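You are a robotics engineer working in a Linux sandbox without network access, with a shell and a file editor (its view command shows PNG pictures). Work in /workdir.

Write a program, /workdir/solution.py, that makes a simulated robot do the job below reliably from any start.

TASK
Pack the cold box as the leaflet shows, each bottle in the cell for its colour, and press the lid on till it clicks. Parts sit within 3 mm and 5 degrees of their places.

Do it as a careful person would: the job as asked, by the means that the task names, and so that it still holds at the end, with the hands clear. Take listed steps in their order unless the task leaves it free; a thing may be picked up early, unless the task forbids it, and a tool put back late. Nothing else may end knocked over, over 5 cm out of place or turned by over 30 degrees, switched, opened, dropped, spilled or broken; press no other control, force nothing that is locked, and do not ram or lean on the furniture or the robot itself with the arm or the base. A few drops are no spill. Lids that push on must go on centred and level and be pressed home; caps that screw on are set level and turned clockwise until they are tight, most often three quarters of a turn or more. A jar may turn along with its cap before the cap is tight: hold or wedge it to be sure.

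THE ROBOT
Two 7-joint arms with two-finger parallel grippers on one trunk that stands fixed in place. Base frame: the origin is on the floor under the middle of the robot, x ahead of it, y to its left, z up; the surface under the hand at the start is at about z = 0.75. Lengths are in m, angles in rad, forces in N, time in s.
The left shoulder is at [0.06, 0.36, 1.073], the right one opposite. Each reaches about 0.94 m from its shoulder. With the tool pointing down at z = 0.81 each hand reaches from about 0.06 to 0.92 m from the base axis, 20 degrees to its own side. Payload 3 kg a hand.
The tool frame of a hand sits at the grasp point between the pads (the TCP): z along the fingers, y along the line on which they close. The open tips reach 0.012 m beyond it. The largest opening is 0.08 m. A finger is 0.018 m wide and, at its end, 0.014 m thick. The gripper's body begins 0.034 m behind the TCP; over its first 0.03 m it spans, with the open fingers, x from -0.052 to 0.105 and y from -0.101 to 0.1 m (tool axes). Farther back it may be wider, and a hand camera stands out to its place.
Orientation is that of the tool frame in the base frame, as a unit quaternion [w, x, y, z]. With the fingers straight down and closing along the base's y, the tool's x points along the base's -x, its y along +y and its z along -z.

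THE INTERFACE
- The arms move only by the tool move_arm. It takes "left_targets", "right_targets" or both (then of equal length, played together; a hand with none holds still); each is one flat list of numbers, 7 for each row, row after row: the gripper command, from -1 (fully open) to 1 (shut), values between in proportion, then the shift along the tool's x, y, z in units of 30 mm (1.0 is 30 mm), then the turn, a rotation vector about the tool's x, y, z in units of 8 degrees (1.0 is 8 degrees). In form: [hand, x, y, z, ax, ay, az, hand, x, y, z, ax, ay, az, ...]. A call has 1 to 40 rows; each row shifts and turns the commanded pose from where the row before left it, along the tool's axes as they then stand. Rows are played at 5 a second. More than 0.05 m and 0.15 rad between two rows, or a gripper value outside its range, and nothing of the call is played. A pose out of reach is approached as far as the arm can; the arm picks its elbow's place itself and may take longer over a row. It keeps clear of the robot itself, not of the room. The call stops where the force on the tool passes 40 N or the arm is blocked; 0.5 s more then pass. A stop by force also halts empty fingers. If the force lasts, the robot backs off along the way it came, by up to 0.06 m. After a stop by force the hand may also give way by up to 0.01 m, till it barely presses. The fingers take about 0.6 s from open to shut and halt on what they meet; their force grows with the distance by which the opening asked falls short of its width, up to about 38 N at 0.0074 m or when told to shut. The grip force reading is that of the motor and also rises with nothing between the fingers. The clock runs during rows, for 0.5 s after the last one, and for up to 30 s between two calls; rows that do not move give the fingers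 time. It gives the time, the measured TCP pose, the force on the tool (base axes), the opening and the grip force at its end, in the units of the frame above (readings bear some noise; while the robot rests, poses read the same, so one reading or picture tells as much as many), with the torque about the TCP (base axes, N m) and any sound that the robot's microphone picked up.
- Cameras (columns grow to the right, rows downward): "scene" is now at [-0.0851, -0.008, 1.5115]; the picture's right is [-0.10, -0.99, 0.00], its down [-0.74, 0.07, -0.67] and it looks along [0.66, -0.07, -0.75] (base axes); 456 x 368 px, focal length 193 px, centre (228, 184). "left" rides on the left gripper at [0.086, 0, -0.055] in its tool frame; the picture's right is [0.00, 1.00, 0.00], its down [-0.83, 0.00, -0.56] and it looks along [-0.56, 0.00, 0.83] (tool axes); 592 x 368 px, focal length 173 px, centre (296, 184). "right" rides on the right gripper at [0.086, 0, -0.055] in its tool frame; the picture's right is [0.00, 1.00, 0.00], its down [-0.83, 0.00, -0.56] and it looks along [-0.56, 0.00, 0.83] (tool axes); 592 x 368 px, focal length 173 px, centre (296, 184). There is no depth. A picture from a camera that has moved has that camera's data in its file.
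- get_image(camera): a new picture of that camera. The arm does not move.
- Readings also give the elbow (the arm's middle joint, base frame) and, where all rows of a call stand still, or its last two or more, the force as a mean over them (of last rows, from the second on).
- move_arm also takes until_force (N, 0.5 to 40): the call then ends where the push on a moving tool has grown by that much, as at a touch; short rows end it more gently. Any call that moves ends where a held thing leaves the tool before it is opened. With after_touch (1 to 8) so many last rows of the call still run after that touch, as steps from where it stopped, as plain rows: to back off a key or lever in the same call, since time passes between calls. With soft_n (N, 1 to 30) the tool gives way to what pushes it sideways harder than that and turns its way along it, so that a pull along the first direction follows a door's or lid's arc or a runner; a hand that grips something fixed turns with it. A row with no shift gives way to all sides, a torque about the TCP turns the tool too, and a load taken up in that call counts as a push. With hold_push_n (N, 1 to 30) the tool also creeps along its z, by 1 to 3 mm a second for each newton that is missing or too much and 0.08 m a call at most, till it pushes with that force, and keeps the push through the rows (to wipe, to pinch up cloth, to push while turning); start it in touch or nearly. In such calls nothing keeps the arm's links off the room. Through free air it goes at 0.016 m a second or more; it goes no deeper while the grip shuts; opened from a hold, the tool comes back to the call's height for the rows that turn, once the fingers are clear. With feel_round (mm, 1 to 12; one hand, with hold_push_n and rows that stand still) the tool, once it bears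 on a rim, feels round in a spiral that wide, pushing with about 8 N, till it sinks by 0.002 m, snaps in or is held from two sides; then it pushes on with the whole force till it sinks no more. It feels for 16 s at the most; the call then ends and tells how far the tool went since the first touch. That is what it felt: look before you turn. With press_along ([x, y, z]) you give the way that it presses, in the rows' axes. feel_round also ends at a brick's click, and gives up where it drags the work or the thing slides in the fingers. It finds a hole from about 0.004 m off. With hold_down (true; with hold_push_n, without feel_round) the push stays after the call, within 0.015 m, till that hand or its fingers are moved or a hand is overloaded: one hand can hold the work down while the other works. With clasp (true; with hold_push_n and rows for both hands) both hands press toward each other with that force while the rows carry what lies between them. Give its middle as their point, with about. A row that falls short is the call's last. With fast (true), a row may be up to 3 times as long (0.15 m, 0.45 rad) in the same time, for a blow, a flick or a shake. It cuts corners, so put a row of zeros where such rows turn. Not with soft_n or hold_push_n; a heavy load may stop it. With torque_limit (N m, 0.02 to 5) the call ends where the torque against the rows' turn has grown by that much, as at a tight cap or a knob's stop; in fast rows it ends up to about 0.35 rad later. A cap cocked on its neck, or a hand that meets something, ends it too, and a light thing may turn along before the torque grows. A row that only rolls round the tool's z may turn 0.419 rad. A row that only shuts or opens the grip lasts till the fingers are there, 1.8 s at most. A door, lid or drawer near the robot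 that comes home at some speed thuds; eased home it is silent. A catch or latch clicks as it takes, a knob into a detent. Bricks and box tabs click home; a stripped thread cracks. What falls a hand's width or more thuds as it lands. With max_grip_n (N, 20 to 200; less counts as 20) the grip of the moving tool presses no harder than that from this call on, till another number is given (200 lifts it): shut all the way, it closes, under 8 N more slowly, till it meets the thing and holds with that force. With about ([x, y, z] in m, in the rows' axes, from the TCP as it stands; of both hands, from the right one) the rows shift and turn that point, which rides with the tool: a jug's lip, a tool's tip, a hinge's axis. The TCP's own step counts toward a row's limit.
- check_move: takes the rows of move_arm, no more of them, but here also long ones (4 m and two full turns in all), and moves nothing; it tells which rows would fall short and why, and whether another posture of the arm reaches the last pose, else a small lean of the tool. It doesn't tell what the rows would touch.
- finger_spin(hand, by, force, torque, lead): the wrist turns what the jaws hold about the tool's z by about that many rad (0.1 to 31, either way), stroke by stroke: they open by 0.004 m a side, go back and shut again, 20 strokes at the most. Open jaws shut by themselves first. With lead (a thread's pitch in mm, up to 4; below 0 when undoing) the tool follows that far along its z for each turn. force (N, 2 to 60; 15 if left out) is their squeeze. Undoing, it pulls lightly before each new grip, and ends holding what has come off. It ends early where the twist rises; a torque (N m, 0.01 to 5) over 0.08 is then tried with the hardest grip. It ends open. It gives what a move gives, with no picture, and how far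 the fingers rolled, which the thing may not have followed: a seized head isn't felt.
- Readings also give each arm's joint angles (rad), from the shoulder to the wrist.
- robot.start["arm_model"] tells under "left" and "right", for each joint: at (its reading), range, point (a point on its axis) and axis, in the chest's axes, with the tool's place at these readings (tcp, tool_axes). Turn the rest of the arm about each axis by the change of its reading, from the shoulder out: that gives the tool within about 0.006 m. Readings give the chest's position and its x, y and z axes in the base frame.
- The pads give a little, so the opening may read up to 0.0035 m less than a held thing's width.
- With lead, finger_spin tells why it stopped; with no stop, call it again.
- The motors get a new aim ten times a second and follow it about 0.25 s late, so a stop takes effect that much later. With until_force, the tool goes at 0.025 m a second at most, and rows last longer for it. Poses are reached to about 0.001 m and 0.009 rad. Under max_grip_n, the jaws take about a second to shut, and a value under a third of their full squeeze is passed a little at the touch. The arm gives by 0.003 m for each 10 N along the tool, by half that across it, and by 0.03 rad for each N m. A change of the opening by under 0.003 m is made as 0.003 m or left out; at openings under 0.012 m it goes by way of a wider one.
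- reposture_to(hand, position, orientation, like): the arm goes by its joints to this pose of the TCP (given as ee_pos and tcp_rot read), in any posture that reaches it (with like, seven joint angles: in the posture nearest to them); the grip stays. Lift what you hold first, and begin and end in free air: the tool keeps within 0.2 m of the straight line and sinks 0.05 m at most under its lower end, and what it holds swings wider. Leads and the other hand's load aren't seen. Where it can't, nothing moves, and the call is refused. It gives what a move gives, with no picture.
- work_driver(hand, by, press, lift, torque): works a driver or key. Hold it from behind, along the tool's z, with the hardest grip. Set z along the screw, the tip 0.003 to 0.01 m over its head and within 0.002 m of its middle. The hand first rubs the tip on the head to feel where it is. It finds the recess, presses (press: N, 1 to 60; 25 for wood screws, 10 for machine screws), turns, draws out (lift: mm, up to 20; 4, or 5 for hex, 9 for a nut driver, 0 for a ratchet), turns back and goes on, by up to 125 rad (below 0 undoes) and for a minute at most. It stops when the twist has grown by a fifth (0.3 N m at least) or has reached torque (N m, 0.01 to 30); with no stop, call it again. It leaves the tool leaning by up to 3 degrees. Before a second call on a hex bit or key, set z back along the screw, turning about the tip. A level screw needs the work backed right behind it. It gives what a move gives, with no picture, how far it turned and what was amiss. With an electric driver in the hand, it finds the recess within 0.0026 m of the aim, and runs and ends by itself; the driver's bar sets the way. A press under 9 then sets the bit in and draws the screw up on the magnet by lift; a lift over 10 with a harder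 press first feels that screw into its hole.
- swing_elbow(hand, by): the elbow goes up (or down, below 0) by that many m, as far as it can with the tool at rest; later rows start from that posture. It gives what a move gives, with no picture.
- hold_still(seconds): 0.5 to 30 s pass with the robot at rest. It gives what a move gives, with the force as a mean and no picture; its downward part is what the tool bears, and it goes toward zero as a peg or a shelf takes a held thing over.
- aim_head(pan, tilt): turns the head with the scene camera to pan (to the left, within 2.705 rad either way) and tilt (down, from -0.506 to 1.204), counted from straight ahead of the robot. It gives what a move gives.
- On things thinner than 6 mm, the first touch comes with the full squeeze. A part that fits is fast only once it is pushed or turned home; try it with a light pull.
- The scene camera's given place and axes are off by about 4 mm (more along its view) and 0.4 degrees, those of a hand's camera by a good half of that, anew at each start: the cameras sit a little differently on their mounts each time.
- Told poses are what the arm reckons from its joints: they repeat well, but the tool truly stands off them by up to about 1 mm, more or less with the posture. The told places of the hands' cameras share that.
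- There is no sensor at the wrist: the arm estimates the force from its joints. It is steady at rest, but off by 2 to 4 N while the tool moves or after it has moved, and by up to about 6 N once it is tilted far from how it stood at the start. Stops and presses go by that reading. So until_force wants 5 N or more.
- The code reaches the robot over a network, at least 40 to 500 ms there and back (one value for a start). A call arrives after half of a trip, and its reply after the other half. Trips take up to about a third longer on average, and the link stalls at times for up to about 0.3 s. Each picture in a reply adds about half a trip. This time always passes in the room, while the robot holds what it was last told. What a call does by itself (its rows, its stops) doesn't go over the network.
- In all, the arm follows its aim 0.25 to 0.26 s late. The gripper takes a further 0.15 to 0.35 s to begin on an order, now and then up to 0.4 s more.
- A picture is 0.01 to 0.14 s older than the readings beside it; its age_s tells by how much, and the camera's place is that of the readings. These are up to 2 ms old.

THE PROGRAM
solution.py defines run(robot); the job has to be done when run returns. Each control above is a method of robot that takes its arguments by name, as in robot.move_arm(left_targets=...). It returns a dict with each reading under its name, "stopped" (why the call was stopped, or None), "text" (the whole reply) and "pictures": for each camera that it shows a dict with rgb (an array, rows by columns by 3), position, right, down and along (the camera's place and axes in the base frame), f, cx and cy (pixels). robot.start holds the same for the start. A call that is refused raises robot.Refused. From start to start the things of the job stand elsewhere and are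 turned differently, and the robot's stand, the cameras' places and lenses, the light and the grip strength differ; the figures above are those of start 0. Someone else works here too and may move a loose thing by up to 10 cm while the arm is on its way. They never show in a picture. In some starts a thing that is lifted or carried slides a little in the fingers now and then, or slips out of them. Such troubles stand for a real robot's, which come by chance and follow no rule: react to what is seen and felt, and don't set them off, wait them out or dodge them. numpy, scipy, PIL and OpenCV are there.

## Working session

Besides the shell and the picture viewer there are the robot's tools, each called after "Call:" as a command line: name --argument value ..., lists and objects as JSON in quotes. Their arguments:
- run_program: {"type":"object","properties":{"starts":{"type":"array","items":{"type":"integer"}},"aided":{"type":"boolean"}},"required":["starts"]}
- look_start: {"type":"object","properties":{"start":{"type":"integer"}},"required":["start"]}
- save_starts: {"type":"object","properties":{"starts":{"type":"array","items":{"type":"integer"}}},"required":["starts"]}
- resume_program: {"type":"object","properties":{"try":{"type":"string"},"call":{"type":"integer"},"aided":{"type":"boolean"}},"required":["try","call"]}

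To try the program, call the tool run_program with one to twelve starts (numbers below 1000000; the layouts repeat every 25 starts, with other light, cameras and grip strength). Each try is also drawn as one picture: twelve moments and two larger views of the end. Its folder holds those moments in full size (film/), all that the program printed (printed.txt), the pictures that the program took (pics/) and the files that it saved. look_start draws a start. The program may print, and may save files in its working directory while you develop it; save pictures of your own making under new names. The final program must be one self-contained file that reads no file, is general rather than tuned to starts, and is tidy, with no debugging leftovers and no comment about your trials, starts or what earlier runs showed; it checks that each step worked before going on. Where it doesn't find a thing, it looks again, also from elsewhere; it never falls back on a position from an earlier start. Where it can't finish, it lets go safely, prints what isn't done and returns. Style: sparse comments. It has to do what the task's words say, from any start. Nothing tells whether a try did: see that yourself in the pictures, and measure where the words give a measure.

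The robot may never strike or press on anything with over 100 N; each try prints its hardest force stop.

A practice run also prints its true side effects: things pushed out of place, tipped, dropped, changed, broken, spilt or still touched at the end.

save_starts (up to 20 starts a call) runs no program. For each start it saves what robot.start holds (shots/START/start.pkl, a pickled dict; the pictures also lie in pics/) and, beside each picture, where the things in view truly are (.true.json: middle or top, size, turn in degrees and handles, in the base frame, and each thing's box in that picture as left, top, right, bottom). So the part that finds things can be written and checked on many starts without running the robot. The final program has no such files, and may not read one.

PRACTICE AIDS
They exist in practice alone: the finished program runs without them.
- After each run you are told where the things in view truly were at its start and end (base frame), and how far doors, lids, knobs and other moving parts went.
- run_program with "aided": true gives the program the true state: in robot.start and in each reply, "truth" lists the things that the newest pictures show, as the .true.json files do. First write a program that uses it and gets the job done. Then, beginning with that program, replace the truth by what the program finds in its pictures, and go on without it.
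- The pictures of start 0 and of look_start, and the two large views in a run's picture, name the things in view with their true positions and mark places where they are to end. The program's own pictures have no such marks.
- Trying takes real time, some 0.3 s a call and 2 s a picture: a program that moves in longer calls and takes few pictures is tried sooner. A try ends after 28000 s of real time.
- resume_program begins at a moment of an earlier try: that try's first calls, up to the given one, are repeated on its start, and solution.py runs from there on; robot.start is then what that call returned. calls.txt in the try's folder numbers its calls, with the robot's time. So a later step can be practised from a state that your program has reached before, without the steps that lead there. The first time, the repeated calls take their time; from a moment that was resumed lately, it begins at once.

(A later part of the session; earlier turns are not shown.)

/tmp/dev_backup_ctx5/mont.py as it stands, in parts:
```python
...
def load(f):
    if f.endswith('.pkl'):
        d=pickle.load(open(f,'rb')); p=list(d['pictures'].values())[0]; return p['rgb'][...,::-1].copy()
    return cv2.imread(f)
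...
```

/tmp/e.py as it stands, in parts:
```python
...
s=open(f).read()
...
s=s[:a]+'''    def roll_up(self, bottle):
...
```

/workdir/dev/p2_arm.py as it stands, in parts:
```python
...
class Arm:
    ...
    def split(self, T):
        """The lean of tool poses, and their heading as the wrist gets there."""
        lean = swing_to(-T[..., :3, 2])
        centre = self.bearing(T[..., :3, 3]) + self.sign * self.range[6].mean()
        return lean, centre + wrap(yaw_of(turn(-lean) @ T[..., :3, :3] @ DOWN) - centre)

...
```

Call:
run_program --starts '[236,240]'

```text
start 236: the program ran to its end; ended at 884 s after 379 calls; force stops 0; side effects: none; picture: runs/079_start236/film.png
truly, at the start (base frame, m): long divider middle [0.708, 0.113, 0.787], turned -135.0 degrees; short divider middle [0.714, 0.198, 0.787], turned -135.0 degrees; short divider middle [0.622, 0.106, 0.787], turned -135.0 degrees; ice pack middle [0.504, -0.059, 0.802], turned -135.0 degrees; ice pack middle [0.448, -0.115, 0.802], turned -135.0 degrees; pink yoghurt bottle middle [0.605, -0.247, 0.805], turned -172.0 degrees; yellow yoghurt bottle middle [0.366, -0.137, 0.805], turned -17.0 degrees; green yoghurt bottle middle [0.6, -0.126, 0.805], turned -33.0 degrees; yellow yoghurt bottle middle [0.662, -0.167, 0.805], turned -135.0 degrees; green yoghurt bottle middle [0.532, -0.353, 0.796], turned -70.0 degrees; pink yoghurt bottle middle [0.566, -0.18, 0.805], turned 130.0 degrees; temperature logger middle [0.575, -0.002, 0.803], turned -135.0 degrees; cold box lid middle [0.955, 0.274, 0.795], turned 66.0 degrees; cold box leaflet middle [0.694, -0.408, 0.883], turned -135.0 degrees; packing board middle [0.73, 0.048, 0.767], turned -135.0 degrees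; cold box middle [0.774, 0.004, 0.801], turned -135.0 degrees
truly, at the end (base frame, m): cold box lid middle [0.775, 0.004, 0.869], turned 45.0 degrees; cold box leaflet middle [0.694, -0.408, 0.883], turned -135.0 degrees
Trying again: the left hand did not get through (stopped in row 6 (left hand): the held thing left the tool; the commanded pose is now the measured one).
Trying again: the yellow bottle did not come up.
The box is packed and shut.

start 240: the program ran to its end; ended at 606 s after 318 calls; force stops 0; side effects: none; picture: runs/079_start240/film.png
truly, at the start (base frame, m): long divider middle [0.672, 0.148, 0.787], turned -135.0 degrees; short divider middle [0.679, 0.233, 0.787], turned -135.0 degrees; short divider middle [0.587, 0.142, 0.787], turned -135.0 degrees; ice pack middle [0.469, -0.023, 0.802], turned -135.0 degrees; ice pack middle [0.412, -0.08, 0.802], turned -135.0 degrees; pink yoghurt bottle middle [0.573, -0.184, 0.805], turned -135.0 degrees; yellow yoghurt bottle middle [0.514, -0.118, 0.805], turned 167.0 degrees; green yoghurt bottle middle [0.494, 0.062, 0.805], turned -148.0 degrees; yellow yoghurt bottle middle [0.627, -0.131, 0.805], turned -135.0 degrees; green yoghurt bottle middle [0.456, -0.336, 0.796], turned 100.0 degrees; pink yoghurt bottle middle [0.287, -0.154, 0.771], turned -43.0 degrees; temperature logger middle [0.54, 0.033, 0.803], turned -135.0 degrees; cold box lid middle [0.902, 0.289, 0.795], turned -7.0 degrees; cold box leaflet middle [0.655, -0.372, 0.883], turned -133.0 degrees; packing board middle [0.695, 0.083, 0.767], turned -135.0 degrees; cold box middle [0.739, 0.039, 0.801], turned -135.0 degrees
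truly, at the end (base frame, m): cold box lid middle [0.739, 0.038, 0.869], turned 45.0 degrees; cold box leaflet middle [0.655, -0.372, 0.883], turned -133.0 degrees
The box is packed and shut.
```

```bash
cd /workdir; cp keep/v077/solution.py solution.py; for n in 236 240; do echo == $n; grep -n "STOP\|TROUBLE\| press " runs/079_start$n/log.txt | cut -c1-220; done
```

```text
== 236
72:434.7 #177 v45 STOP stopped in row 6 (left hand): the held thing left the tool; the commanded pose is now the measured one
75:434.7 #177 v45 TROUBLE the left hand did not get through (stopped in row 6 (left hand): the held thing left the tool; the commanded pose is now the measured one)
95:529.0 #220 v58 STOP stopped in row 4 (right hand): the held thing left the tool; the commanded pose is now the measured one
96:529.0 #220 v58 TROUBLE the yellow bottle did not come up
166:870.1 #373 v100 press [-3.5 1.1 1.5] snap
== 240
138:595.0 #312 v85 press [-0.6 1.7 2.2] snap
```

```bash
cd /workdir/runs; for d in 079_start240 078_start240 079_start236 078_start236; do echo == $d; tail -16 $d/calls.txt | tr '\n' ';'; echo; done; grep -h " press \| down " 07[0-2]_*/log.txt 06*/log.txt 2>/dev/null | grep press | awk '{print $5,$6,$7,$8}' | sort | uniq -c | sort -rn | head -5; grep -H "STOP" 0[5-7]*/log.txt | grep -v "left the tool" | cut -c1-230 | tail -20
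```

```text
== 079_start240
303 571.0 s move_arm;304 571.1 s get_image;305 571.9 s move_arm;306 572.9 s move_arm;307 579.7 s move_arm;308 580.5 s move_arm;309 587.2 s move_arm;310 588.9 s move_arm;311 588.9 s get_image;312 595.0 s move_arm;313 597.0 s move_arm;314 598.3 s move_arm;315 598.4 s get_image;316 602.3 s move_arm;317 602.4 s get_image;318 606.2 s move_arm;
== 078_start240
328 616.5 s move_arm;329 616.5 s get_image;330 617.4 s move_arm;331 618.4 s move_arm;332 625.1 s move_arm;333 625.9 s move_arm;334 632.7 s move_arm;335 634.2 s move_arm;336 634.3 s get_image;337 639.9 s move_arm;338 641.7 s move_arm;339 643.1 s move_arm;340 643.1 s get_image;341 647.0 s move_arm;342 647.1 s get_image;343 651.5 s move_arm;
== 079_start236
364 841.4 s move_arm;365 841.9 s get_image;366 843.3 s move_arm;367 844.7 s move_arm;368 851.8 s move_arm;369 853.0 s move_arm;370 860.1 s move_arm;371 862.3 s move_arm;372 862.7 s get_image;373 870.1 s move_arm;374 871.9 s move_arm;375 873.6 s move_arm;376 874.1 s get_image;377 878.3 s move_arm;378 878.8 s get_image;379 883.5 s move_arm;
== 078_start236
424 1023.7 s move_arm;425 1024.1 s get_image;426 1025.6 s move_arm;427 1026.9 s move_arm;428 1034.1 s move_arm;429 1035.3 s move_arm;430 1042.4 s move_arm;431 1044.4 s move_arm;432 1044.8 s get_image;433 1051.5 s move_arm;434 1053.7 s move_arm;435 1055.4 s move_arm;436 1055.9 s get_image;437 1060.2 s move_arm;438 1060.6 s get_image;439 1066.0 s move_arm;
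      3 hardest press of base,
      1 [4.2 3.1 1.5] snap
      1 [2.9 1.1 3.1] snap
      1 [2.7 0.4 2.7] snap
      1 [2.7 -2.3 3.4] snap
050_start109/log.txt:654.2 #263 v-1 R -1 -1 old BAD z37.2 f1.8 t-0.25 | n40 BAD z38.8 f-0.1 t-0.30 | n80 BAD z36.3 f2.1 t-0.46 | none STOP z39.2 f3.2 t-0.35
050_start109/log.txt:719.6 #292 v-1 R 1 1 old STOP z38.0 f0.6 t-0.13 | n40 ok z39.2 f1.4 t-0.16 | n80 BAD z37.1 f1.6 t-0.36 | none ok z37.8 f2.2 t-0.21
056_start127/log.txt:570.0 #297 v81 STOP stopped in row 24 (left hand): the force on the tool passed its limit at 44 N (the readings are from after the stop); the commanded pose is now the measured one
056_start128/log.txt:628.6 #295 v76 STOP stopped in row 22 (left hand): the force on the tool passed its limit at 42 N (the readings are from after the stop); the commanded pose is now the measured one
061_start136/log.txt:609.0 #302 v78 STOP stopped in row 28 (left hand): the force on the tool passed its limit at 42 N (the readings are from after the stop); the commanded pose is now the measured one
062_start152/log.txt:714.5 #344 v90 STOP stopped in row 26 (left hand): the force on the tool passed its limit at 41 N (the readings are from after the stop); the commanded pose is now the measured one
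066_start161/log.txt:564.3 #222 v57 STOP stopped in row 8 (right hand): the arm was blocked (forearm on something outside); the commanded pose is now the measured one
066_start161/log.txt:570.8 #226 v58 STOP stopped in row 12 (right hand): the arm was blocked (forearm on something outside); the commanded pose is now the measured one
072_start153/log.txt:121.7 #66 v25 STOP stopped in row 8 (left hand): the force on the tool passed its limit at 40 N (the readings are from after the stop); the commanded pose is now the measured one
```

```bash
cd /workdir/runs; for r in 056_start127 056_start128 061_start136 062_start152 072_start153; do echo == $r; grep -B3 -A2 "passed its limit" $r/log.txt | cut -c1-150; done; cat > /workdir/solution.py <<'E'
def run(robot):
    print(robot.start.get('stopped'))
    print(robot.start['text'][:700])
E
```

```text
== 056_start127
564.5 #295 v80 down [0.5 0.9 2.0] [-1.4 0.0 4.1] False
564.5 #296 v81 gauge 0.972 226 [-1.7 -0.0 0.7 4.0 0.9 0.2] 154 far 156 [-1.8 -0.0 0.7 4.0 0.6 0.2] 25.5
564.5 #296 v81 slope -5.6 [0.4 0.9 1.9]
570.0 #297 v81 STOP stopped in row 24 (left hand): the force on the tool passed its limit at 44 N (the readings are from after the stop); the commande
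570.0 #297 v81 KEY heard snap
570.0 #297 v81 SOUND heard snap
== 056_start128
623.3 #293 v75 down [0.4 0.8 2.0] [-1.5 2.9 7.7] False
623.3 #294 v76 gauge 0.96 207 [0.8 -0.0 0.6 -3.1 3.1 0.6] 140 far 140 [0.8 -0.0 0.6 -3.0 3.0 0.6] 25.5
623.3 #294 v76 slope -3.49 [0.4 0.7 1.8]
628.6 #295 v76 STOP stopped in row 22 (left hand): the force on the tool passed its limit at 42 N (the readings are from after the stop); the commande
628.6 #295 v76 KEY heard snap
628.6 #295 v76 SOUND heard snap
== 061_start136
602.6 #300 v77 down [0.4 0.4 1.9] [1.1 2.7 5.9] False
602.6 #301 v78 gauge 0.947 203 [0.6 0.6 0.3 -2.7 1.5 -1.6] 128 far 121 [2.2 0.3 0.3 0.3 2.0 -1.6] 25.4
602.6 #301 v78 slope -0.467 [0.7 0.3 1.9]
609.0 #302 v78 STOP stopped in row 28 (left hand): the force on the tool passed its limit at 42 N (the readings are from after the stop); the commande
609.0 #302 v78 KEY heard snap
609.0 #302 v78 SOUND heard snap
== 062_start152
708.3 #343 v90 gauge 0.979 235 [-0.7 -0.1 0.5 0.3 -4.4 -2.9] 164 far 164 [-0.7 -0.1 0.5 0.3 -4.5 -2.9] 25.7
708.3 #343 v90 slope -3.64 [0.2 0.6 2.0]
708.3 #343 v90    true [0.0 0.0 1.0] tilt 0 span 0 boxerr [0.3 -0.4 -0.0 3.8 0.4 1.7]
714.5 #344 v90 STOP stopped in row 26 (left hand): the force on the tool passed its limit at 41 N (the readings are from after the stop); the commande
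714.5 #344 v90 KEY heard snap
714.5 #344 v90 SOUND heard snap
== 072_start153
113.5 #63 v24    pack [-30.9 -150.6 17.1] tilt 90 z [16.0 19.0]
119.5 #64 v24 shut 13.4 [-5.3 1.3 10.9]
119.5 #65 v25    pack [-31.6 -144.2 21.1] tilt 82 z [16.0 26.0]
121.7 #66 v25 STOP stopped in row 8 (left hand): the force on the tool passed its limit at 40 N (the readings are from after the stop); the commanded 
121.7 #66 v25 KEY stops so far 1, the hardest at 40 N
121.7 #66 v25 up 4.2 [-6.7 -0.4 7.7]
```

Call:
resume_program --try "078_start240" --call 337

```text
start 240: the program ran to its end; ended at 640 s after 0 calls; force stops 1, the hardest at 40 N; side effects: cold lid is still touched; picture: runs/080_start240/film.png
truly, at the start (base frame, m): long divider middle [0.672, 0.148, 0.787], turned -135.0 degrees; short divider middle [0.679, 0.233, 0.787], turned -135.0 degrees; short divider middle [0.587, 0.142, 0.787], turned -135.0 degrees; ice pack middle [0.469, -0.023, 0.802], turned -135.0 degrees; ice pack middle [0.412, -0.08, 0.802], turned -135.0 degrees; pink yoghurt bottle middle [0.573, -0.184, 0.805], turned -135.0 degrees; yellow yoghurt bottle middle [0.514, -0.118, 0.805], turned 167.0 degrees; green yoghurt bottle middle [0.494, 0.062, 0.805], turned -148.0 degrees; yellow yoghurt bottle middle [0.627, -0.131, 0.805], turned -135.0 degrees; green yoghurt bottle middle [0.456, -0.336, 0.796], turned 100.0 degrees; pink yoghurt bottle middle [0.287, -0.154, 0.771], turned -43.0 degrees; temperature logger middle [0.54, 0.033, 0.803], turned -135.0 degrees; cold box lid middle [0.902, 0.289, 0.795], turned -7.0 degrees; cold box leaflet middle [0.655, -0.372, 0.883], turned -133.0 degrees; packing board middle [0.695, 0.083, 0.767], turned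 -135.0 degrees; cold box middle [0.739, 0.039, 0.801], turned -135.0 degrees
truly, at the end (base frame, m): long divider middle [0.739, 0.038, 0.803], turned -135.0 degrees; short divider middle [0.757, 0.055, 0.803], turned 135.0 degrees; short divider middle [0.722, 0.021, 0.803], turned 135.0 degrees; ice pack middle [0.815, 0.114, 0.818], turned -135.0 degrees; ice pack middle [0.665, -0.037, 0.818], turned -135.0 degrees; pink yoghurt bottle middle [0.795, 0.055, 0.821], turned -120.0 degrees; yellow yoghurt bottle middle [0.759, 0.02, 0.821], turned -142.0 degrees; green yoghurt bottle middle [0.721, -0.016, 0.821], turned -163.0 degrees; yellow yoghurt bottle middle [0.757, 0.091, 0.821], turned -105.0 degrees; green yoghurt bottle middle [0.721, 0.057, 0.821], turned 160.0 degrees; temperature logger middle [0.66, -0.003, 0.819], turned -135.0 degrees; cold box lid middle [0.74, 0.038, 0.869], turned 45.0 degrees; cold box middle [0.74, 0.038, 0.801], turned -135.0 degrees; packing board middle [0.695, 0.083, 0.767], turned -135.0 degrees; woven sack middle [1.023, -0.096, 1.122]; cold box leaflet middle [0.655, -0.372, 0.883], turned -133.0 degrees
stopped in row 25 (left hand): the force on the tool passed its limit at 40 N (the readings are from after the stop); the commanded pose is now the measured one
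clock: 639.9
left_ee_pos: [0.7401, 0.0394, 0.9005]
left_tcp_rot: [0.164, -0.378, 0.909, 0.063]
left_ft_force: [-3.9, 0.4, 2.3]
left_torque: [0.0, -0.19, 0.16]
left_opening: 0.0255
left_finger_force: 23.0
left_joint angles: [0.686, 0.789, -0.248, 1.403, -0.215, 0.874, 1.436]
left_elbow: [0.2901, 0.1982, 1.239]
right_ee_pos: [0.3731, -0.5746, 1.0732]
right_tcp_rot: [0.0, 0.293, 0.956, 0.0]
right_ft_force: [-0.2, 0.3, 1.1]
right_torque: [-0.06, 0.08, 0.06]
right_opening: 0.0362
right_finger_force: 0.0
right_joint angles: [-0.482, -0.524, -0.11, 2.581, -0.063, 1.084, 0.047]
right_elbow: [-0.0211, -0.328, 1.388]
left joints allow a turn about the tool's z of: [5.411, -1.047]
chest position: [-0.0
```

```bash
cd /workdir; cp keep/v077/solution.py solution.py
```

```text
(no output)
```

```bash
cd /workdir; cmp solution.py keep/v077/solution.py && echo same; wc -l solution.py
```

```text
same
2346 solution.py
```

Call:
run_program --starts '[247,248,249,250,251,252,253,254,255,256]'

```text
start 247: the program ran to its end; ended at 884 s after 402 calls; force stops 0; side effects: none; picture: runs/081_start247/film.png
truly, at the start (base frame, m): long divider middle [0.708, 0.183, 0.787], turned -135.0 degrees; short divider middle [0.714, 0.269, 0.787], turned -135.0 degrees; short divider middle [0.622, 0.177, 0.787], turned -135.0 degrees; ice pack middle [0.504, 0.012, 0.802], turned -135.0 degrees; ice pack middle [0.448, -0.045, 0.802], turned -135.0 degrees; pink yoghurt bottle middle [0.487, -0.307, 0.796], turned 21.0 degrees; yellow yoghurt bottle middle [0.467, -0.141, 0.805], turned 166.0 degrees; green yoghurt bottle middle [0.562, -0.053, 0.805], turned -37.0 degrees; yellow yoghurt bottle middle [0.672, -0.12, 0.805], turned 149.0 degrees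; green yoghurt bottle middle [0.582, -0.193, 0.805], turned -26.0 degrees; pink yoghurt bottle middle [0.534, 0.098, 0.805], turned -34.0 degrees; temperature logger middle [0.575, 0.069, 0.803], turned -135.0 degrees; cold box lid middle [0.957, 0.311, 0.795], turned -80.0 degrees; cold box leaflet middle [0.694, -0.338, 0.883], turned -135.0 degrees
truly, at the end (base frame, m): ice pack middle [0.85, 0.15, 0.818], turned -135.0 degrees; ice pack middle [0.698, -0.002, 0.818], turned -135.0 degrees; pink yoghurt bottle middle [0.827, 0.092, 0.821], turned 66.0 degrees; yellow yoghurt bottle middle [0.791, 0.129, 0.821], turned -165.0 degrees; green yoghurt bottle middle [0.755, 0.092, 0.821], turned 8.0 degrees; yellow yoghurt bottle middle [0.792, 0.056, 0.821], turned 178.0 degrees; green yoghurt bottle middle [0.756, 0.019, 0.821], turned 18.0 degrees; pink yoghurt bottle middle [0.72, 0.056, 0.821], turned -4.0 degrees; cold box lid middle [0.945, 0.339, 0.795], turned -45.0 degrees; packing board middle [0.73, 0.118, 0.767], turned -135.0 degrees; cold box middle [0.774, 0.075, 0.801], turned -135.0 degrees
Trying again: the fingers did not get down to the lid.
Trying again: the fingers did not get down to the lid.
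Trying again: the fingers did not get down to the lid.
Trying again: the fingers did not get down to the lid.
Trying again: the fingers did not get down to the lid.
Trying again: no free way for the left hand.
Trying again: the left hand did not get through (out of reach).
Trying again: the left hand did not get through (out of reach).
Trying again: the left hand did not get through (out of reach).
Stopped: the left hand did not get through (out of reach). Not done: lid.

start 248: the program ran to its end; ended at 628 s after 307 calls; force stops 0; side effects: none; picture: runs/081_start248/film.png
truly, at the start (base frame, m): long divider middle [0.421, 0.53, 0.787], turned -90.0 degrees; short divider middle [0.365, 0.595, 0.787], turned -90.0 degrees; short divider middle [0.365, 0.465, 0.787], turned -90.0 degrees; ice pack middle [0.398, 0.265, 0.802], turned -90.0 degrees; ice pack middle [0.398, 0.185, 0.802], turned -90.0 degrees; pink yoghurt bottle middle [0.586, 0.225, 0.805], turned -90.0 degrees; yellow yoghurt bottle middle [0.508, 0.15, 0.805], turned -90.0 degrees; green yoghurt bottle middle [0.498, 0.255, 0.805], turned 3.0 degrees; yellow yoghurt bottle middle [0.586, 0.3, 0.805], turned -90.0 degrees; green yoghurt bottle middle [0.613, 0.04, 0.796], turned -51.0 degrees; pink yoghurt bottle middle [0.425, 0.131, 0.805], turned -126.0 degrees; temperature logger middle [0.408, 0.355, 0.803], turned -90.0 degrees; cold box lid middle [0.543, 0.841, 0.795], turned 82.0 degrees; cold box middle [0.545, 0.5, 0.801], turned -90.0 degrees; packing board middle [0.483, 0.5, 0.767], turned -90.0 degrees; cold box leaflet middle [0.78, 0.152, 0.883], turned -90.0 degrees
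truly, at the end (base frame, m): cold box lid middle [0.546, 0.5, 0.869], turned 90.0 degrees; cold box middle [0.546, 0.5, 0.801], turned -90.0 degrees; packing board middle [0.483, 0.5, 0.767], turned -90.0 degrees
Trying again: the ice pack did not come up.
The box is packed and shut.

start 249: the program ran to its end; ended at 590 s after 304 calls; force stops 0; side effects: none; picture: runs/081_start249/film.png
truly, at the start (base frame, m): long divider middle [0.672, 0.077, 0.787], turned -135.0 degrees; short divider middle [0.679, 0.163, 0.787], turned -135.0 degrees; short divider middle [0.587, 0.071, 0.787], turned -135.0 degrees; ice pack middle [0.469, -0.094, 0.802], turned -135.0 degrees; ice pack middle [0.412, -0.151, 0.802], turned -135.0 degrees; pink yoghurt bottle middle [0.574, -0.255, 0.805], turned -135.0 degrees; yellow yoghurt bottle middle [0.438, -0.257, 0.805], turned -11.0 degrees; green yoghurt bottle middle [0.583, -0.125, 0.805], turned -40.0 degrees; yellow yoghurt bottle middle [0.627, -0.202, 0.805], turned -135.0 degrees; green yoghurt bottle middle [0.417, -0.353, 0.771], turned 134.0 degrees; pink yoghurt bottle middle [0.339, -0.175, 0.805], turned -127.0 degrees; temperature logger middle [0.54, -0.037, 0.803], turned -135.0 degrees; cold box lid middle [0.91, 0.21, 0.795], turned 135.0 degrees; cold box leaflet middle [0.651, -0.442, 0.883], turned -136.0 degrees; packing board middle [0.695, 0.012, 0.767], turned -135.0 degrees; cold box middle [0.739, -0.032, 0.801], turned -135.0 degrees
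truly, at the end (base frame, m): cold box lid middle [0.739, -0.033, 0.869], turned -135.0 degrees; cold box leaflet middle [0.651, -0.442, 0.883], turned -136.0 degrees
The box is packed and shut.

start 250: the program ran to its end; ended at 674 s after 327 calls; force stops 0; side effects: none; picture: runs/081_start250/film.png
truly, at the start (base frame, m): long divider middle [0.672, 0.148, 0.787], turned -135.0 degrees; short divider middle [0.679, 0.233, 0.787], turned -135.0 degrees; short divider middle [0.587, 0.142, 0.787], turned -135.0 degrees; ice pack middle [0.469, -0.023, 0.802], turned -135.0 degrees; ice pack middle [0.412, -0.08, 0.802], turned -135.0 degrees; pink yoghurt bottle middle [0.531, -0.285, 0.805], turned 46.0 degrees; yellow yoghurt bottle middle [0.392, -0.272, 0.771], turned -47.0 degrees; green yoghurt bottle middle [0.621, -0.109, 0.805], turned -3.0 degrees; yellow yoghurt bottle middle [0.62, -0.269, 0.796], turned -132.0 degrees; green yoghurt bottle middle [0.417, -0.336, 0.796], turned 30.0 degrees; pink yoghurt bottle middle [0.518, -0.129, 0.805], turned -135.0 degrees; temperature logger middle [0.54, 0.033, 0.803], turned -135.0 degrees; cold box lid middle [0.953, 0.33, 0.795], turned 4.0 degrees; cold box leaflet middle [0.659, -0.373, 0.883], turned -135.0 degrees; packing board middle [0.695, 0.083, 0.767], turned -135.0 degrees; cold box middle [0.739, 0.039, 0.801], turned -135.0 degrees
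truly, at the end (base frame, m): cold box lid middle [0.739, 0.039, 0.869], turned 45.0 degrees; cold box leaflet middle [0.659, -0.373, 0.883], turned -135.0 degrees
The box is packed and shut.

start 251: the program ran to its end; ended at 535 s after 309 calls; force stops 0; side effects: none; picture: runs/081_start251/film.png
truly, at the start (base frame, m): long divider middle [0.421, 0.48, 0.787], turned -90.0 degrees; short divider middle [0.365, 0.545, 0.787], turned -90.0 degrees; short divider middle [0.365, 0.415, 0.787], turned -90.0 degrees; ice pack middle [0.398, 0.215, 0.802], turned -90.0 degrees; ice pack middle [0.398, 0.135, 0.802], turned -90.0 degrees; pink yoghurt bottle middle [0.603, 0.009, 0.796], turned -171.0 degrees; yellow yoghurt bottle middle [0.569, 0.172, 0.805], turned 2.0 degrees; green yoghurt bottle middle [0.493, 0.198, 0.805], turned -84.0 degrees; yellow yoghurt bottle middle [0.586, 0.25, 0.805], turned -90.0 degrees; green yoghurt bottle middle [0.586, 0.1, 0.805], turned -90.0 degrees; pink yoghurt bottle middle [0.419, 0.062, 0.805], turned 99.0 degrees; temperature logger middle [0.408, 0.305, 0.803], turned -90.0 degrees; cold box lid middle [0.468, 0.782, 0.795], turned 94.0 degrees; packing board middle [0.483, 0.45, 0.767], turned -90.0 degrees; cold box middle [0.545, 0.45, 0.801], turned -90.0 degrees; cold box leaflet middle [0.78, 0.102, 0.883], turned -90.0 degrees
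truly, at the end (base frame, m): cold box lid middle [0.546, 0.45, 0.869], turned 90.0 degrees; cold box middle [0.546, 0.45, 0.801], turned -90.0 degrees; packing board middle [0.483, 0.45, 0.767], turned -90.0 degrees
Trying again: the left hand did not get through (stopped in row 4 (left hand): the held thing left the tool; the commanded pose is now the measured one).
The box is packed and shut.

start 252: the program ran to its end; ended at 697 s after 321 calls; force stops 0; side effects: none; picture: runs/081_start252/film.png
truly, at the start (base frame, m): long divider middle [0.743, 0.148, 0.787], turned -135.0 degrees; short divider middle [0.75, 0.233, 0.787], turned -135.0 degrees; short divider middle [0.658, 0.141, 0.787], turned -135.0 degrees; ice pack middle [0.54, -0.023, 0.802], turned -135.0 degrees; ice pack middle [0.483, -0.08, 0.802], turned -135.0 degrees; pink yoghurt bottle middle [0.667, -0.202, 0.805], turned 78.0 degrees; yellow yoghurt bottle middle [0.585, -0.136, 0.805], turned -133.0 degrees; green yoghurt bottle middle [0.408, -0.087, 0.805], turned 170.0 degrees; yellow yoghurt bottle middle [0.734, -0.148, 0.805], turned 36.0 degrees; green yoghurt bottle middle [0.599, -0.274, 0.805], turned -135.0 degrees; pink yoghurt bottle middle [0.624, -0.059, 0.805], turned 39.0 degrees; temperature logger middle [0.61, 0.033, 0.803], turned -135.0 degrees; cold box lid middle [0.964, 0.318, 0.795], turned -95.0 degrees; cold box leaflet middle [0.736, -0.375, 0.883], turned -135.0 degrees; packing board middle [0.766, 0.083, 0.767], turned -135.0 degrees
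truly, at the end (base frame, m): cold box lid middle [0.811, 0.039, 0.869], turned -135.0 degrees
The box is packed and shut.

start 253: the program ran to its end; ended at 663 s after 339 calls; force stops 0; side effects: none; picture: runs/081_start253/film.png
truly, at the start (base frame, m): long divider middle [0.672, 0.148, 0.787], turned -135.0 degrees; short divider middle [0.679, 0.233, 0.787], turned -135.0 degrees; short divider middle [0.587, 0.142, 0.787], turned -135.0 degrees; ice pack middle [0.469, -0.023, 0.802], turned -135.0 degrees; ice pack middle [0.412, -0.08, 0.802], turned -135.0 degrees; pink yoghurt bottle middle [0.638, -0.247, 0.795], turned -43.0 degrees; yellow yoghurt bottle middle [0.408, -0.177, 0.805], turned -59.0 degrees; green yoghurt bottle middle [0.571, -0.076, 0.805], turned -135.0 degrees; yellow yoghurt bottle middle [0.636, -0.142, 0.805], turned -9.0 degrees; green yoghurt bottle middle [0.432, -0.332, 0.796], turned 59.0 degrees; pink yoghurt bottle middle [0.348, -0.116, 0.805], turned -117.0 degrees; temperature logger middle [0.54, 0.033, 0.803], turned -135.0 degrees; cold box lid middle [0.937, 0.337, 0.795], turned 32.0 degrees; cold box leaflet middle [0.659, -0.373, 0.883], turned -135.0 degrees; cold box middle [0.739, 0.039, 0.801], turned -135.0 degrees; packing board middle [0.695, 0.083, 0.767], turned -135.0 degrees
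truly, at the end (base frame, m): cold box lid middle [0.74, 0.039, 0.869], turned 45.0 degrees; cold box leaflet middle [0.659, -0.373, 0.883], turned -135.0 degrees
Trying again: the right hand did not get through (stopped in row 32 (right hand): the held thing left the tool; the commanded pose is now the measured one).
The box is packed and shut.

start 254: the program ran to its end; ended at 763 s after 342 calls; force stops 0; side effects: none; picture: runs/081_start254/film.png
truly, at the start (base frame, m): long divider middle [0.371, 0.53, 0.787], turned -90.0 degrees; short divider middle [0.315, 0.595, 0.787], turned -90.0 degrees; short divider middle [0.315, 0.465, 0.787], turned -90.0 degrees; ice pack middle [0.348, 0.265, 0.802], turned -90.0 degrees; ice pack middle [0.348, 0.185, 0.802], turned -90.0 degrees; pink yoghurt bottle middle [0.569, 0.236, 0.805], turned 55.0 degrees; yellow yoghurt bottle middle [0.455, 0.043, 0.771], turned 178.0 degrees; green yoghurt bottle middle [0.397, 0.047, 0.771], turned 2.0 degrees; yellow yoghurt bottle middle [0.536, 0.3, 0.805], turned -90.0 degrees; green yoghurt bottle middle [0.544, 0.042, 0.771], turned -1.0 degrees; pink yoghurt bottle middle [0.289, 0.125, 0.805], turned 95.0 degrees; temperature logger middle [0.358, 0.355, 0.803], turned -90.0 degrees; cold box lid middle [0.447, 0.816, 0.795], turned 171.0 degrees; cold box middle [0.495, 0.5, 0.801], turned -90.0 degrees; packing board middle [0.433, 0.5, 0.767], turned -90.0 degrees; cold box leaflet middle [0.73, 0.152, 0.883], turned -90.0 degrees
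truly, at the end (base frame, m): cold box lid middle [0.496, 0.501, 0.869], turned -90.0 degrees; cold box middle [0.496, 0.501, 0.801], turned -90.0 degrees; packing board middle [0.433, 0.5, 0.767], turned -90.0 degrees; woven sack middle [0.792, 0.605, 1.122]
The box is packed and shut.

start 255: the program ran to its end; ended at 677 s after 360 calls; force stops 0; side effects: none; picture: runs/081_start255/film.png
truly, at the start (base frame, m): long divider middle [0.672, 0.218, 0.787], turned -135.0 degrees; short divider middle [0.679, 0.304, 0.787], turned -135.0 degrees; short divider middle [0.587, 0.212, 0.787], turned -135.0 degrees; ice pack middle [0.469, 0.047, 0.802], turned -135.0 degrees; ice pack middle [0.412, -0.009, 0.802], turned -135.0 degrees; pink yoghurt bottle middle [0.573, -0.114, 0.805], turned -135.0 degrees; yellow yoghurt bottle middle [0.449, -0.148, 0.805], turned -171.0 degrees; green yoghurt bottle middle [0.491, 0.151, 0.805], turned 46.0 degrees; yellow yoghurt bottle middle [0.668, -0.153, 0.796], turned -128.0 degrees; green yoghurt bottle middle [0.495, -0.243, 0.796], turned -128.0 degrees; pink yoghurt bottle middle [0.518, -0.059, 0.805], turned -135.0 degrees; temperature logger middle [0.54, 0.104, 0.803], turned -135.0 degrees; cold box lid middle [0.96, 0.338, 0.795], turned -123.0 degrees; cold box leaflet middle [0.659, -0.303, 0.883], turned -135.0 degrees; cold box middle [0.739, 0.11, 0.801], turned -135.0 degrees; packing board middle [0.695, 0.153, 0.767], turned -135.0 degrees
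truly, at the end (base frame, m): cold box lid middle [0.74, 0.11, 0.869], turned 45.0 degrees
Trying again: the pink bottle did not come up.
The box is packed and shut.

start 256: the program ran to its end; ended at 773 s after 353 calls; force stops 0; side effects: none; picture: runs/081_start256/film.png
truly, at the start (base frame, m): long divider middle [0.708, 0.042, 0.787], turned -135.0 degrees; short divider middle [0.714, 0.127, 0.787], turned -135.0 degrees; short divider middle [0.622, 0.035, 0.787], turned -135.0 degrees; ice pack middle [0.504, -0.129, 0.802], turned -135.0 degrees; ice pack middle [0.448, -0.186, 0.802], turned -135.0 degrees; pink yoghurt bottle middle [0.609, -0.291, 0.805], turned -135.0 degrees; yellow yoghurt bottle middle [0.457, -0.286, 0.805], turned 127.0 degrees; green yoghurt bottle middle [0.614, -0.16, 0.805], turned 169.0 degrees; yellow yoghurt bottle middle [0.662, -0.237, 0.805], turned -135.0 degrees; green yoghurt bottle middle [0.707, -0.337, 0.793], turned -133.0 degrees; pink yoghurt bottle middle [0.559, -0.244, 0.805], turned -17.0 degrees; temperature logger middle [0.575, -0.073, 0.803], turned -135.0 degrees; cold box lid middle [0.921, 0.168, 0.795], turned -45.0 degrees; packing board middle [0.73, -0.023, 0.767], turned -135.0 degrees; cold box middle [0.774, -0.067, 0.801], turned -135.0 degrees; cold box leaflet middle [0.702, -0.494, 0.883], turned -135.0 degrees
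truly, at the end (base frame, m): cold box lid middle [0.775, -0.067, 0.869], turned -135.0 degrees; cold box leaflet middle [0.702, -0.494, 0.883], turned -135.0 degrees
Trying again: the lid is not where it was.
The box is packed and shut.
```

```bash
cd /workdir/dev; (python meas2.py '081_*' > ../v/m081.txt 2>&1; cp ../v/a.png ../v/m081.png) & cd /workdir/runs/081_start247/pics; python - <<'E'
import cv2,numpy as np,glob,json
fs=sorted(glob.glob('*.png'),key=lambda s:int(s.split('_')[0]))[-34:]
for f in fs:
    p=json.load(open(f[:-4]+'.json')); print(f,np.round(p['position'],3),np.round(p['along'],2))
fs=fs[-24:]
ims=[cv2.resize(cv2.imread(f)[::-1,::-1],(370,230)) for f in fs]
for f,i in zip(fs,ims): cv2.putText(i,f[:-4],(5,16),0,.55,(0,0,255),2)
cv2.imwrite('/workdir/v/b.png',np.vstack([np.hstack(ims[i:i+4]) for i in range(0,24,4)]))
E
cd /workdir/dev; sed -n 86,139p p7_hand.py; sed -n 58,90p p8_job.py; sed -n 150,184p p8_job.py; wait; cat ../v/m081.txt
```

```text
277_left.png [0.668 0.094 0.988] [ 0.57 -0.02 -0.82]
283_left.png [0.669 0.092 0.968] [ 0.57 -0.01 -0.82]
284_left.png [0.669 0.092 0.968] [ 0.57 -0.01 -0.82]
286_left.png [0.461 0.14  0.956] [ 0.48 -0.28 -0.83]
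292_left.png [0.634 0.057 0.996] [ 0.56 -0.   -0.83]
294_left.png [0.633 0.057 0.987] [ 0.57 -0.   -0.82]
300_left.png [0.633 0.057 0.968] [ 0.57 -0.01 -0.82]
301_left.png [0.633 0.057 0.967] [ 0.57 -0.01 -0.82]
303_left.png [0.787 0.282 0.931] [ 0.77  0.14 -0.62]
310_left.png [0.782 0.399 1.037] [ 0.7  -0.26 -0.67]
312_left.png [0.8   0.263 1.02 ] [ 0.67  0.33 -0.66]
314_left.png [0.785 0.31  0.963] [ 0.62  0.13 -0.77]
316_left.png [0.939 0.344 0.978] [ 0.07 -0.07 -0.99]
334_left.png [0.78  0.4   1.036] [ 0.7  -0.26 -0.66]
336_left.png [0.797 0.263 1.022] [ 0.68  0.32 -0.66]
338_left.png [0.784 0.309 0.964] [ 0.63  0.13 -0.76]
340_left.png [0.938 0.342 0.98 ] [ 0.07 -0.07 -0.99]
358_left.png [0.781 0.398 1.039] [ 0.7  -0.26 -0.66]
360_left.png [0.797 0.265 1.021] [ 0.68  0.32 -0.66]
362_left.png [0.784 0.31  0.963] [ 0.63  0.13 -0.76]
364_left.png [0.938 0.343 0.98 ] [ 0.08 -0.07 -0.99]
374_left.png [0.782 0.398 1.037] [ 0.7  -0.27 -0.66]
376_left.png [0.798 0.264 1.022] [ 0.68  0.32 -0.66]
378_left.png [0.785 0.309 0.964] [ 0.63  0.13 -0.77]
381_left.png [0.939 0.343 0.98 ] [ 0.08 -0.07 -0.99]
399_left.png [0.782 0.398 1.037] [ 0.71 -0.26 -0.66]
401_left.png [0.799 0.263 1.022] [ 0.67  0.32 -0.66]
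403_left.png [0.784 0.309 0.963] [ 0.63  0.13 -0.77]
405_left.png [0.939 0.343 0.979] [ 0.08 -0.07 -0.99]
422_left.png [0.781 0.398 1.036] [ 0.7  -0.26 -0.66]
424_left.png [0.799 0.263 1.022] [ 0.68  0.32 -0.66]
426_left.png [0.785 0.31  0.962] [ 0.63  0.13 -0.76]
429_left.png [0.939 0.344 0.98 ] [ 0.08 -0.08 -0.99]
436_left.png [0.94  0.344 0.966] [ 0.08 -0.07 -0.99]
    def reach_down(self, arm, grasp):
        """Lowers the open hand to the grasp, or backs off if something is in the way. Tells whether it got there."""
        arm.move(raised(grasp, HOVER - 0.008))
        arm.feel(descent(arm.aim, HOVER - 0.008, 0.005), 2)
        if arm.reply['stopped'] or arm.short_of(grasp, 0.002): dev('DESC', untwist(inv(grasp) @ arm.at) * 1e3, arm.force, arm.reply['stopped']); self.snap(arm)  #DEV
        if arm.short_of(grasp, 0.005):
            arm.move(raised(arm.at, HOVER))
            return False
        return True

    def take_hold(self, plan):
        arm, thing = plan.arm, plan.thing
        arm.jaws(0)
        local = inv(thing.at) @ arm.at
        pitch = np.arctan2(local[0, 2], -local[2, 2])
        arm.hold = arm.first_hold = inv(pose(local[:3, 3] * (1, 0, 1), tool_axes(0, pitch)))
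        dev('shut', arm.opening * 1e3, arm.reply[arm.side + '_finger_force'], local[:3, 3] * 1e3)  #DEV
        arm.load, arm.grips, arm.origin = thing, plan.grips, thing.at

    def pick(self, plan):
        arm, thing, grips = plan.arm, plan.thing, plan.grips
        self.get_ready(arm)
        if arm.is_contorted():
            self.park(arm)
        arm.width = grips.width + 2 * grips.gape
        loaded = np.vstack([hand_points(grips.width), carry(inv(plan.style), thing.shape.hull)])
        take, put = plan.grasp(), plan.target @ plan.style
        if not find_route(arm, raised(take, 0.05), raised(put, 0.085), loaded, self.others(thing)):
            arm.shunned += [take, put]
            raise Trouble(f'no free way for the {thing.name}')
        views = [] if isinstance(thing.shape, Round) else self.side_view(arm, thing, 0.7)
        for _ in range(2):
            before = plan.grasp()
            self.travel(arm, raised(before, HOVER))
            self.refit(thing, views + [self.snap(arm)])
            plan.face(before)
            grasp = plan.grasp()
            if np.linalg.norm(grasp[:3, 3] - before[:3, 3]) < 0.01:
                break
        grasp = roomiest(grasp, hand_points(arm.width), self.things)
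        if clearance([grasp], hand_points(arm.width), self.things) < -0.001:
            arm.shunned.append(grasp)
            raise Trouble(f'no room for the fingers at the {thing.name}')
        if not self.reach_down(arm, grasp):
            arm.shunned.append(grasp)
            raise Trouble(f'the fingers did not get down to the {thing.name}')
        thing.at = thing.at @ plan.spin
        self.take_hold(plan)
        if not grips.holds(arm.opening):
            raise Trouble(f'the fingers missed the {thing.name}')
        stopped = arm.play([raised(arm.aim, h) for h in (0.005, 0.015, 0.03, 0.05)])
        if stopped or not grips.holds(arm.opening):
            raise Trouble(f'the {thing.name} did not come up')

    def bring_within_reach(self, name, target):
        """Rearranges things until there is a good grip that takes such a part to the target; returns that plan."""
        for _ in range(6):
            things = self.loose(name)
            things = [t for t in things if support(self.board, t.middle()) == FLOOR] or things
            if not things:
                raise Trouble(f'the {name} is not in sight')
            plan = self.easiest(things, [(target, 0)])
            in_holder = plan and name in HOLDER_SIZE and tilt_of(plan.thing.at) < 0.2
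            if plan and (plan.cost < 2.5 or plan.thing.restood or in_holder):
                break
            move = self.stopover([t for t in things if not t.restood or not plan], target)
            if plan and not (move and move.cost < plan.cost + 1.5):
                break
            if move is None and name == 'lid':
                self.draw_nearer(things[0])
                continue
            if move is None and name in SLABS:
                scoops = (plan_scoop(part, self.free_places(part), self.arms, self.things) for part in things)
                move = next(filter(None, scoops), None)
            if move is None and 'bottle' in name:
                move = self.stopover(things, target, BY_THE_BODY)
            move = move or self.clear_neighbour(things)
            if move is None and 'bottle' in name:
                move = self.lay_aside(things)
            if move:
                self.restand(move)
            elif not ('bottle' in name and any(map(self.roll_up, things))):
                break
        if plan is None:
            raise Trouble(f'no grip on the {name}')
        return plan

    def draw_nearer(self, lid):
        """Slides a lid that lies out of reach toward the robot, with the fingertips on its top."""
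        arm = min(self.arms, key=lambda a: np.linalg.norm(lid.middle() - a.shoulder))
        self.get_ready(arm)
        arm.width = 0
        self.refit(lid, self.side_view(arm, lid, 0.7))
        spots = carry(lid.at, np.insert(patch(-0.09, 0.09, -0.04, 0.04), 2, LID_BODY, axis=1))
        options = [(cost + 0.01 * awkward, T, slide)
                   for awkward, T in self.touches(arm, spots, arm.bearing(lid.middle()), (0.3, 0.45, 0.6), 0.007)
                   for cost, slide in self.slides(lid, arm, T[:3, 3])]
        if not options:
            raise Trouble('the lid is out of reach')
        _, touch, slide = min(options, key=lambda o: o[0])
        dev('DRAW', carry(inv(lid.at), touch[:3, 3]) * 1e3, np.degrees(np.arccos(-touch[2, 2])), slide @ self.board.at[:3, :3] * 1e3)  #DEV
        self.travel(arm, raised(touch, 0.025))
        arm.play(descent(arm.aim, 0.032, 0.002), until_force=6)
        arm.press(-UP, 9, np.linspace((0, 0, 0), slide, 20))
        dev('drawn', (arm.at[:3, 3] - touch[:3, 3]) * 1e3, arm.force); self.snap(arm)  #DEV
        arm.move(raised(arm.aim, 0.05))
        self.seek_lid()

    def slides(self, lid, arm, spot):
        """The shifts that a finger at this spot can give the lid without tipping it, each with its cost."""
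        around, lever = self.others(lid, self.board), spot - lid.at[:3, 3]
        rim = carry(lid.at, lid.shape.hull[lid.shape.hull[:, 2] == 0])
        for aside in np.radians(np.arange(-75, 76, 15)):
            way = turn([0, 0, arm.bearing(spot) + aside]) @ (-1, 0, 0)
            bearing = (spot + 0.04 * way) * (1, 1, 0) + (0, 0, lid.at[2, 3] + 0.01)
            for length in (0.02, 0.04, 0.06) if gap(bearing[None], [lid]) < 0 else ():
                slide = length * way
                leaves_board = support(self.board, np.array([bearing, lid.at[:3, 3] + 0.04 * way]) + slide).any()
                if leaves_board or gap(rim + slide, around) < 0.012:
                    break
                yield np.linalg.norm(lid.at[:3, 3] + slide - arm.shoulder) + 0.4 * abs(np.cross(lever, way)[2]), slide

247 no picture
248 [321] mm [0.4 0.9 0.7 1.2 1.4 1.2 0.5 1.5 1. ] deg max 0.9 match min 0.63 n min 15
249 [317] mm [1.2 1.3 0.3 1.2 0.8 1.5 1.7 2.2 2. ] deg max 0.8 match min 0.66 n min 19
250 [344] mm [0.5 0.7 0.8 1.7 0.8 0.7 1.2 0.6 1.2] deg max 0.8 match min 0.74 n min 21
251 [321] mm [0.4 1.  0.6 0.5 0.8 0.8 0.3 0.6 0.4] deg max 1.2 match min 0.57 n min 21
252 no picture
253 [354] mm [0.7 0.5 0.3 1.3 0.4 0.9 0.7 0.8 1.2] deg max 0.7 match min 0.69 n min 18
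254 [358] mm [0.4 0.8 0.7 0.8 0.4 0.7 0.5 2.  1.3] deg max 0.4 match min 0.67 n min 18
255 [376] mm [0.7 0.8 0.6 0.9 0.7 1.2 0.6 0.9 1.1] deg max 0.8 match min 0.75 n min 26
256 [372] mm [1.2 0.4 0.7 1.  0.7 0.6 1.1 1.6 1.7] deg max 0.6 match min 0.69 n min 18
```

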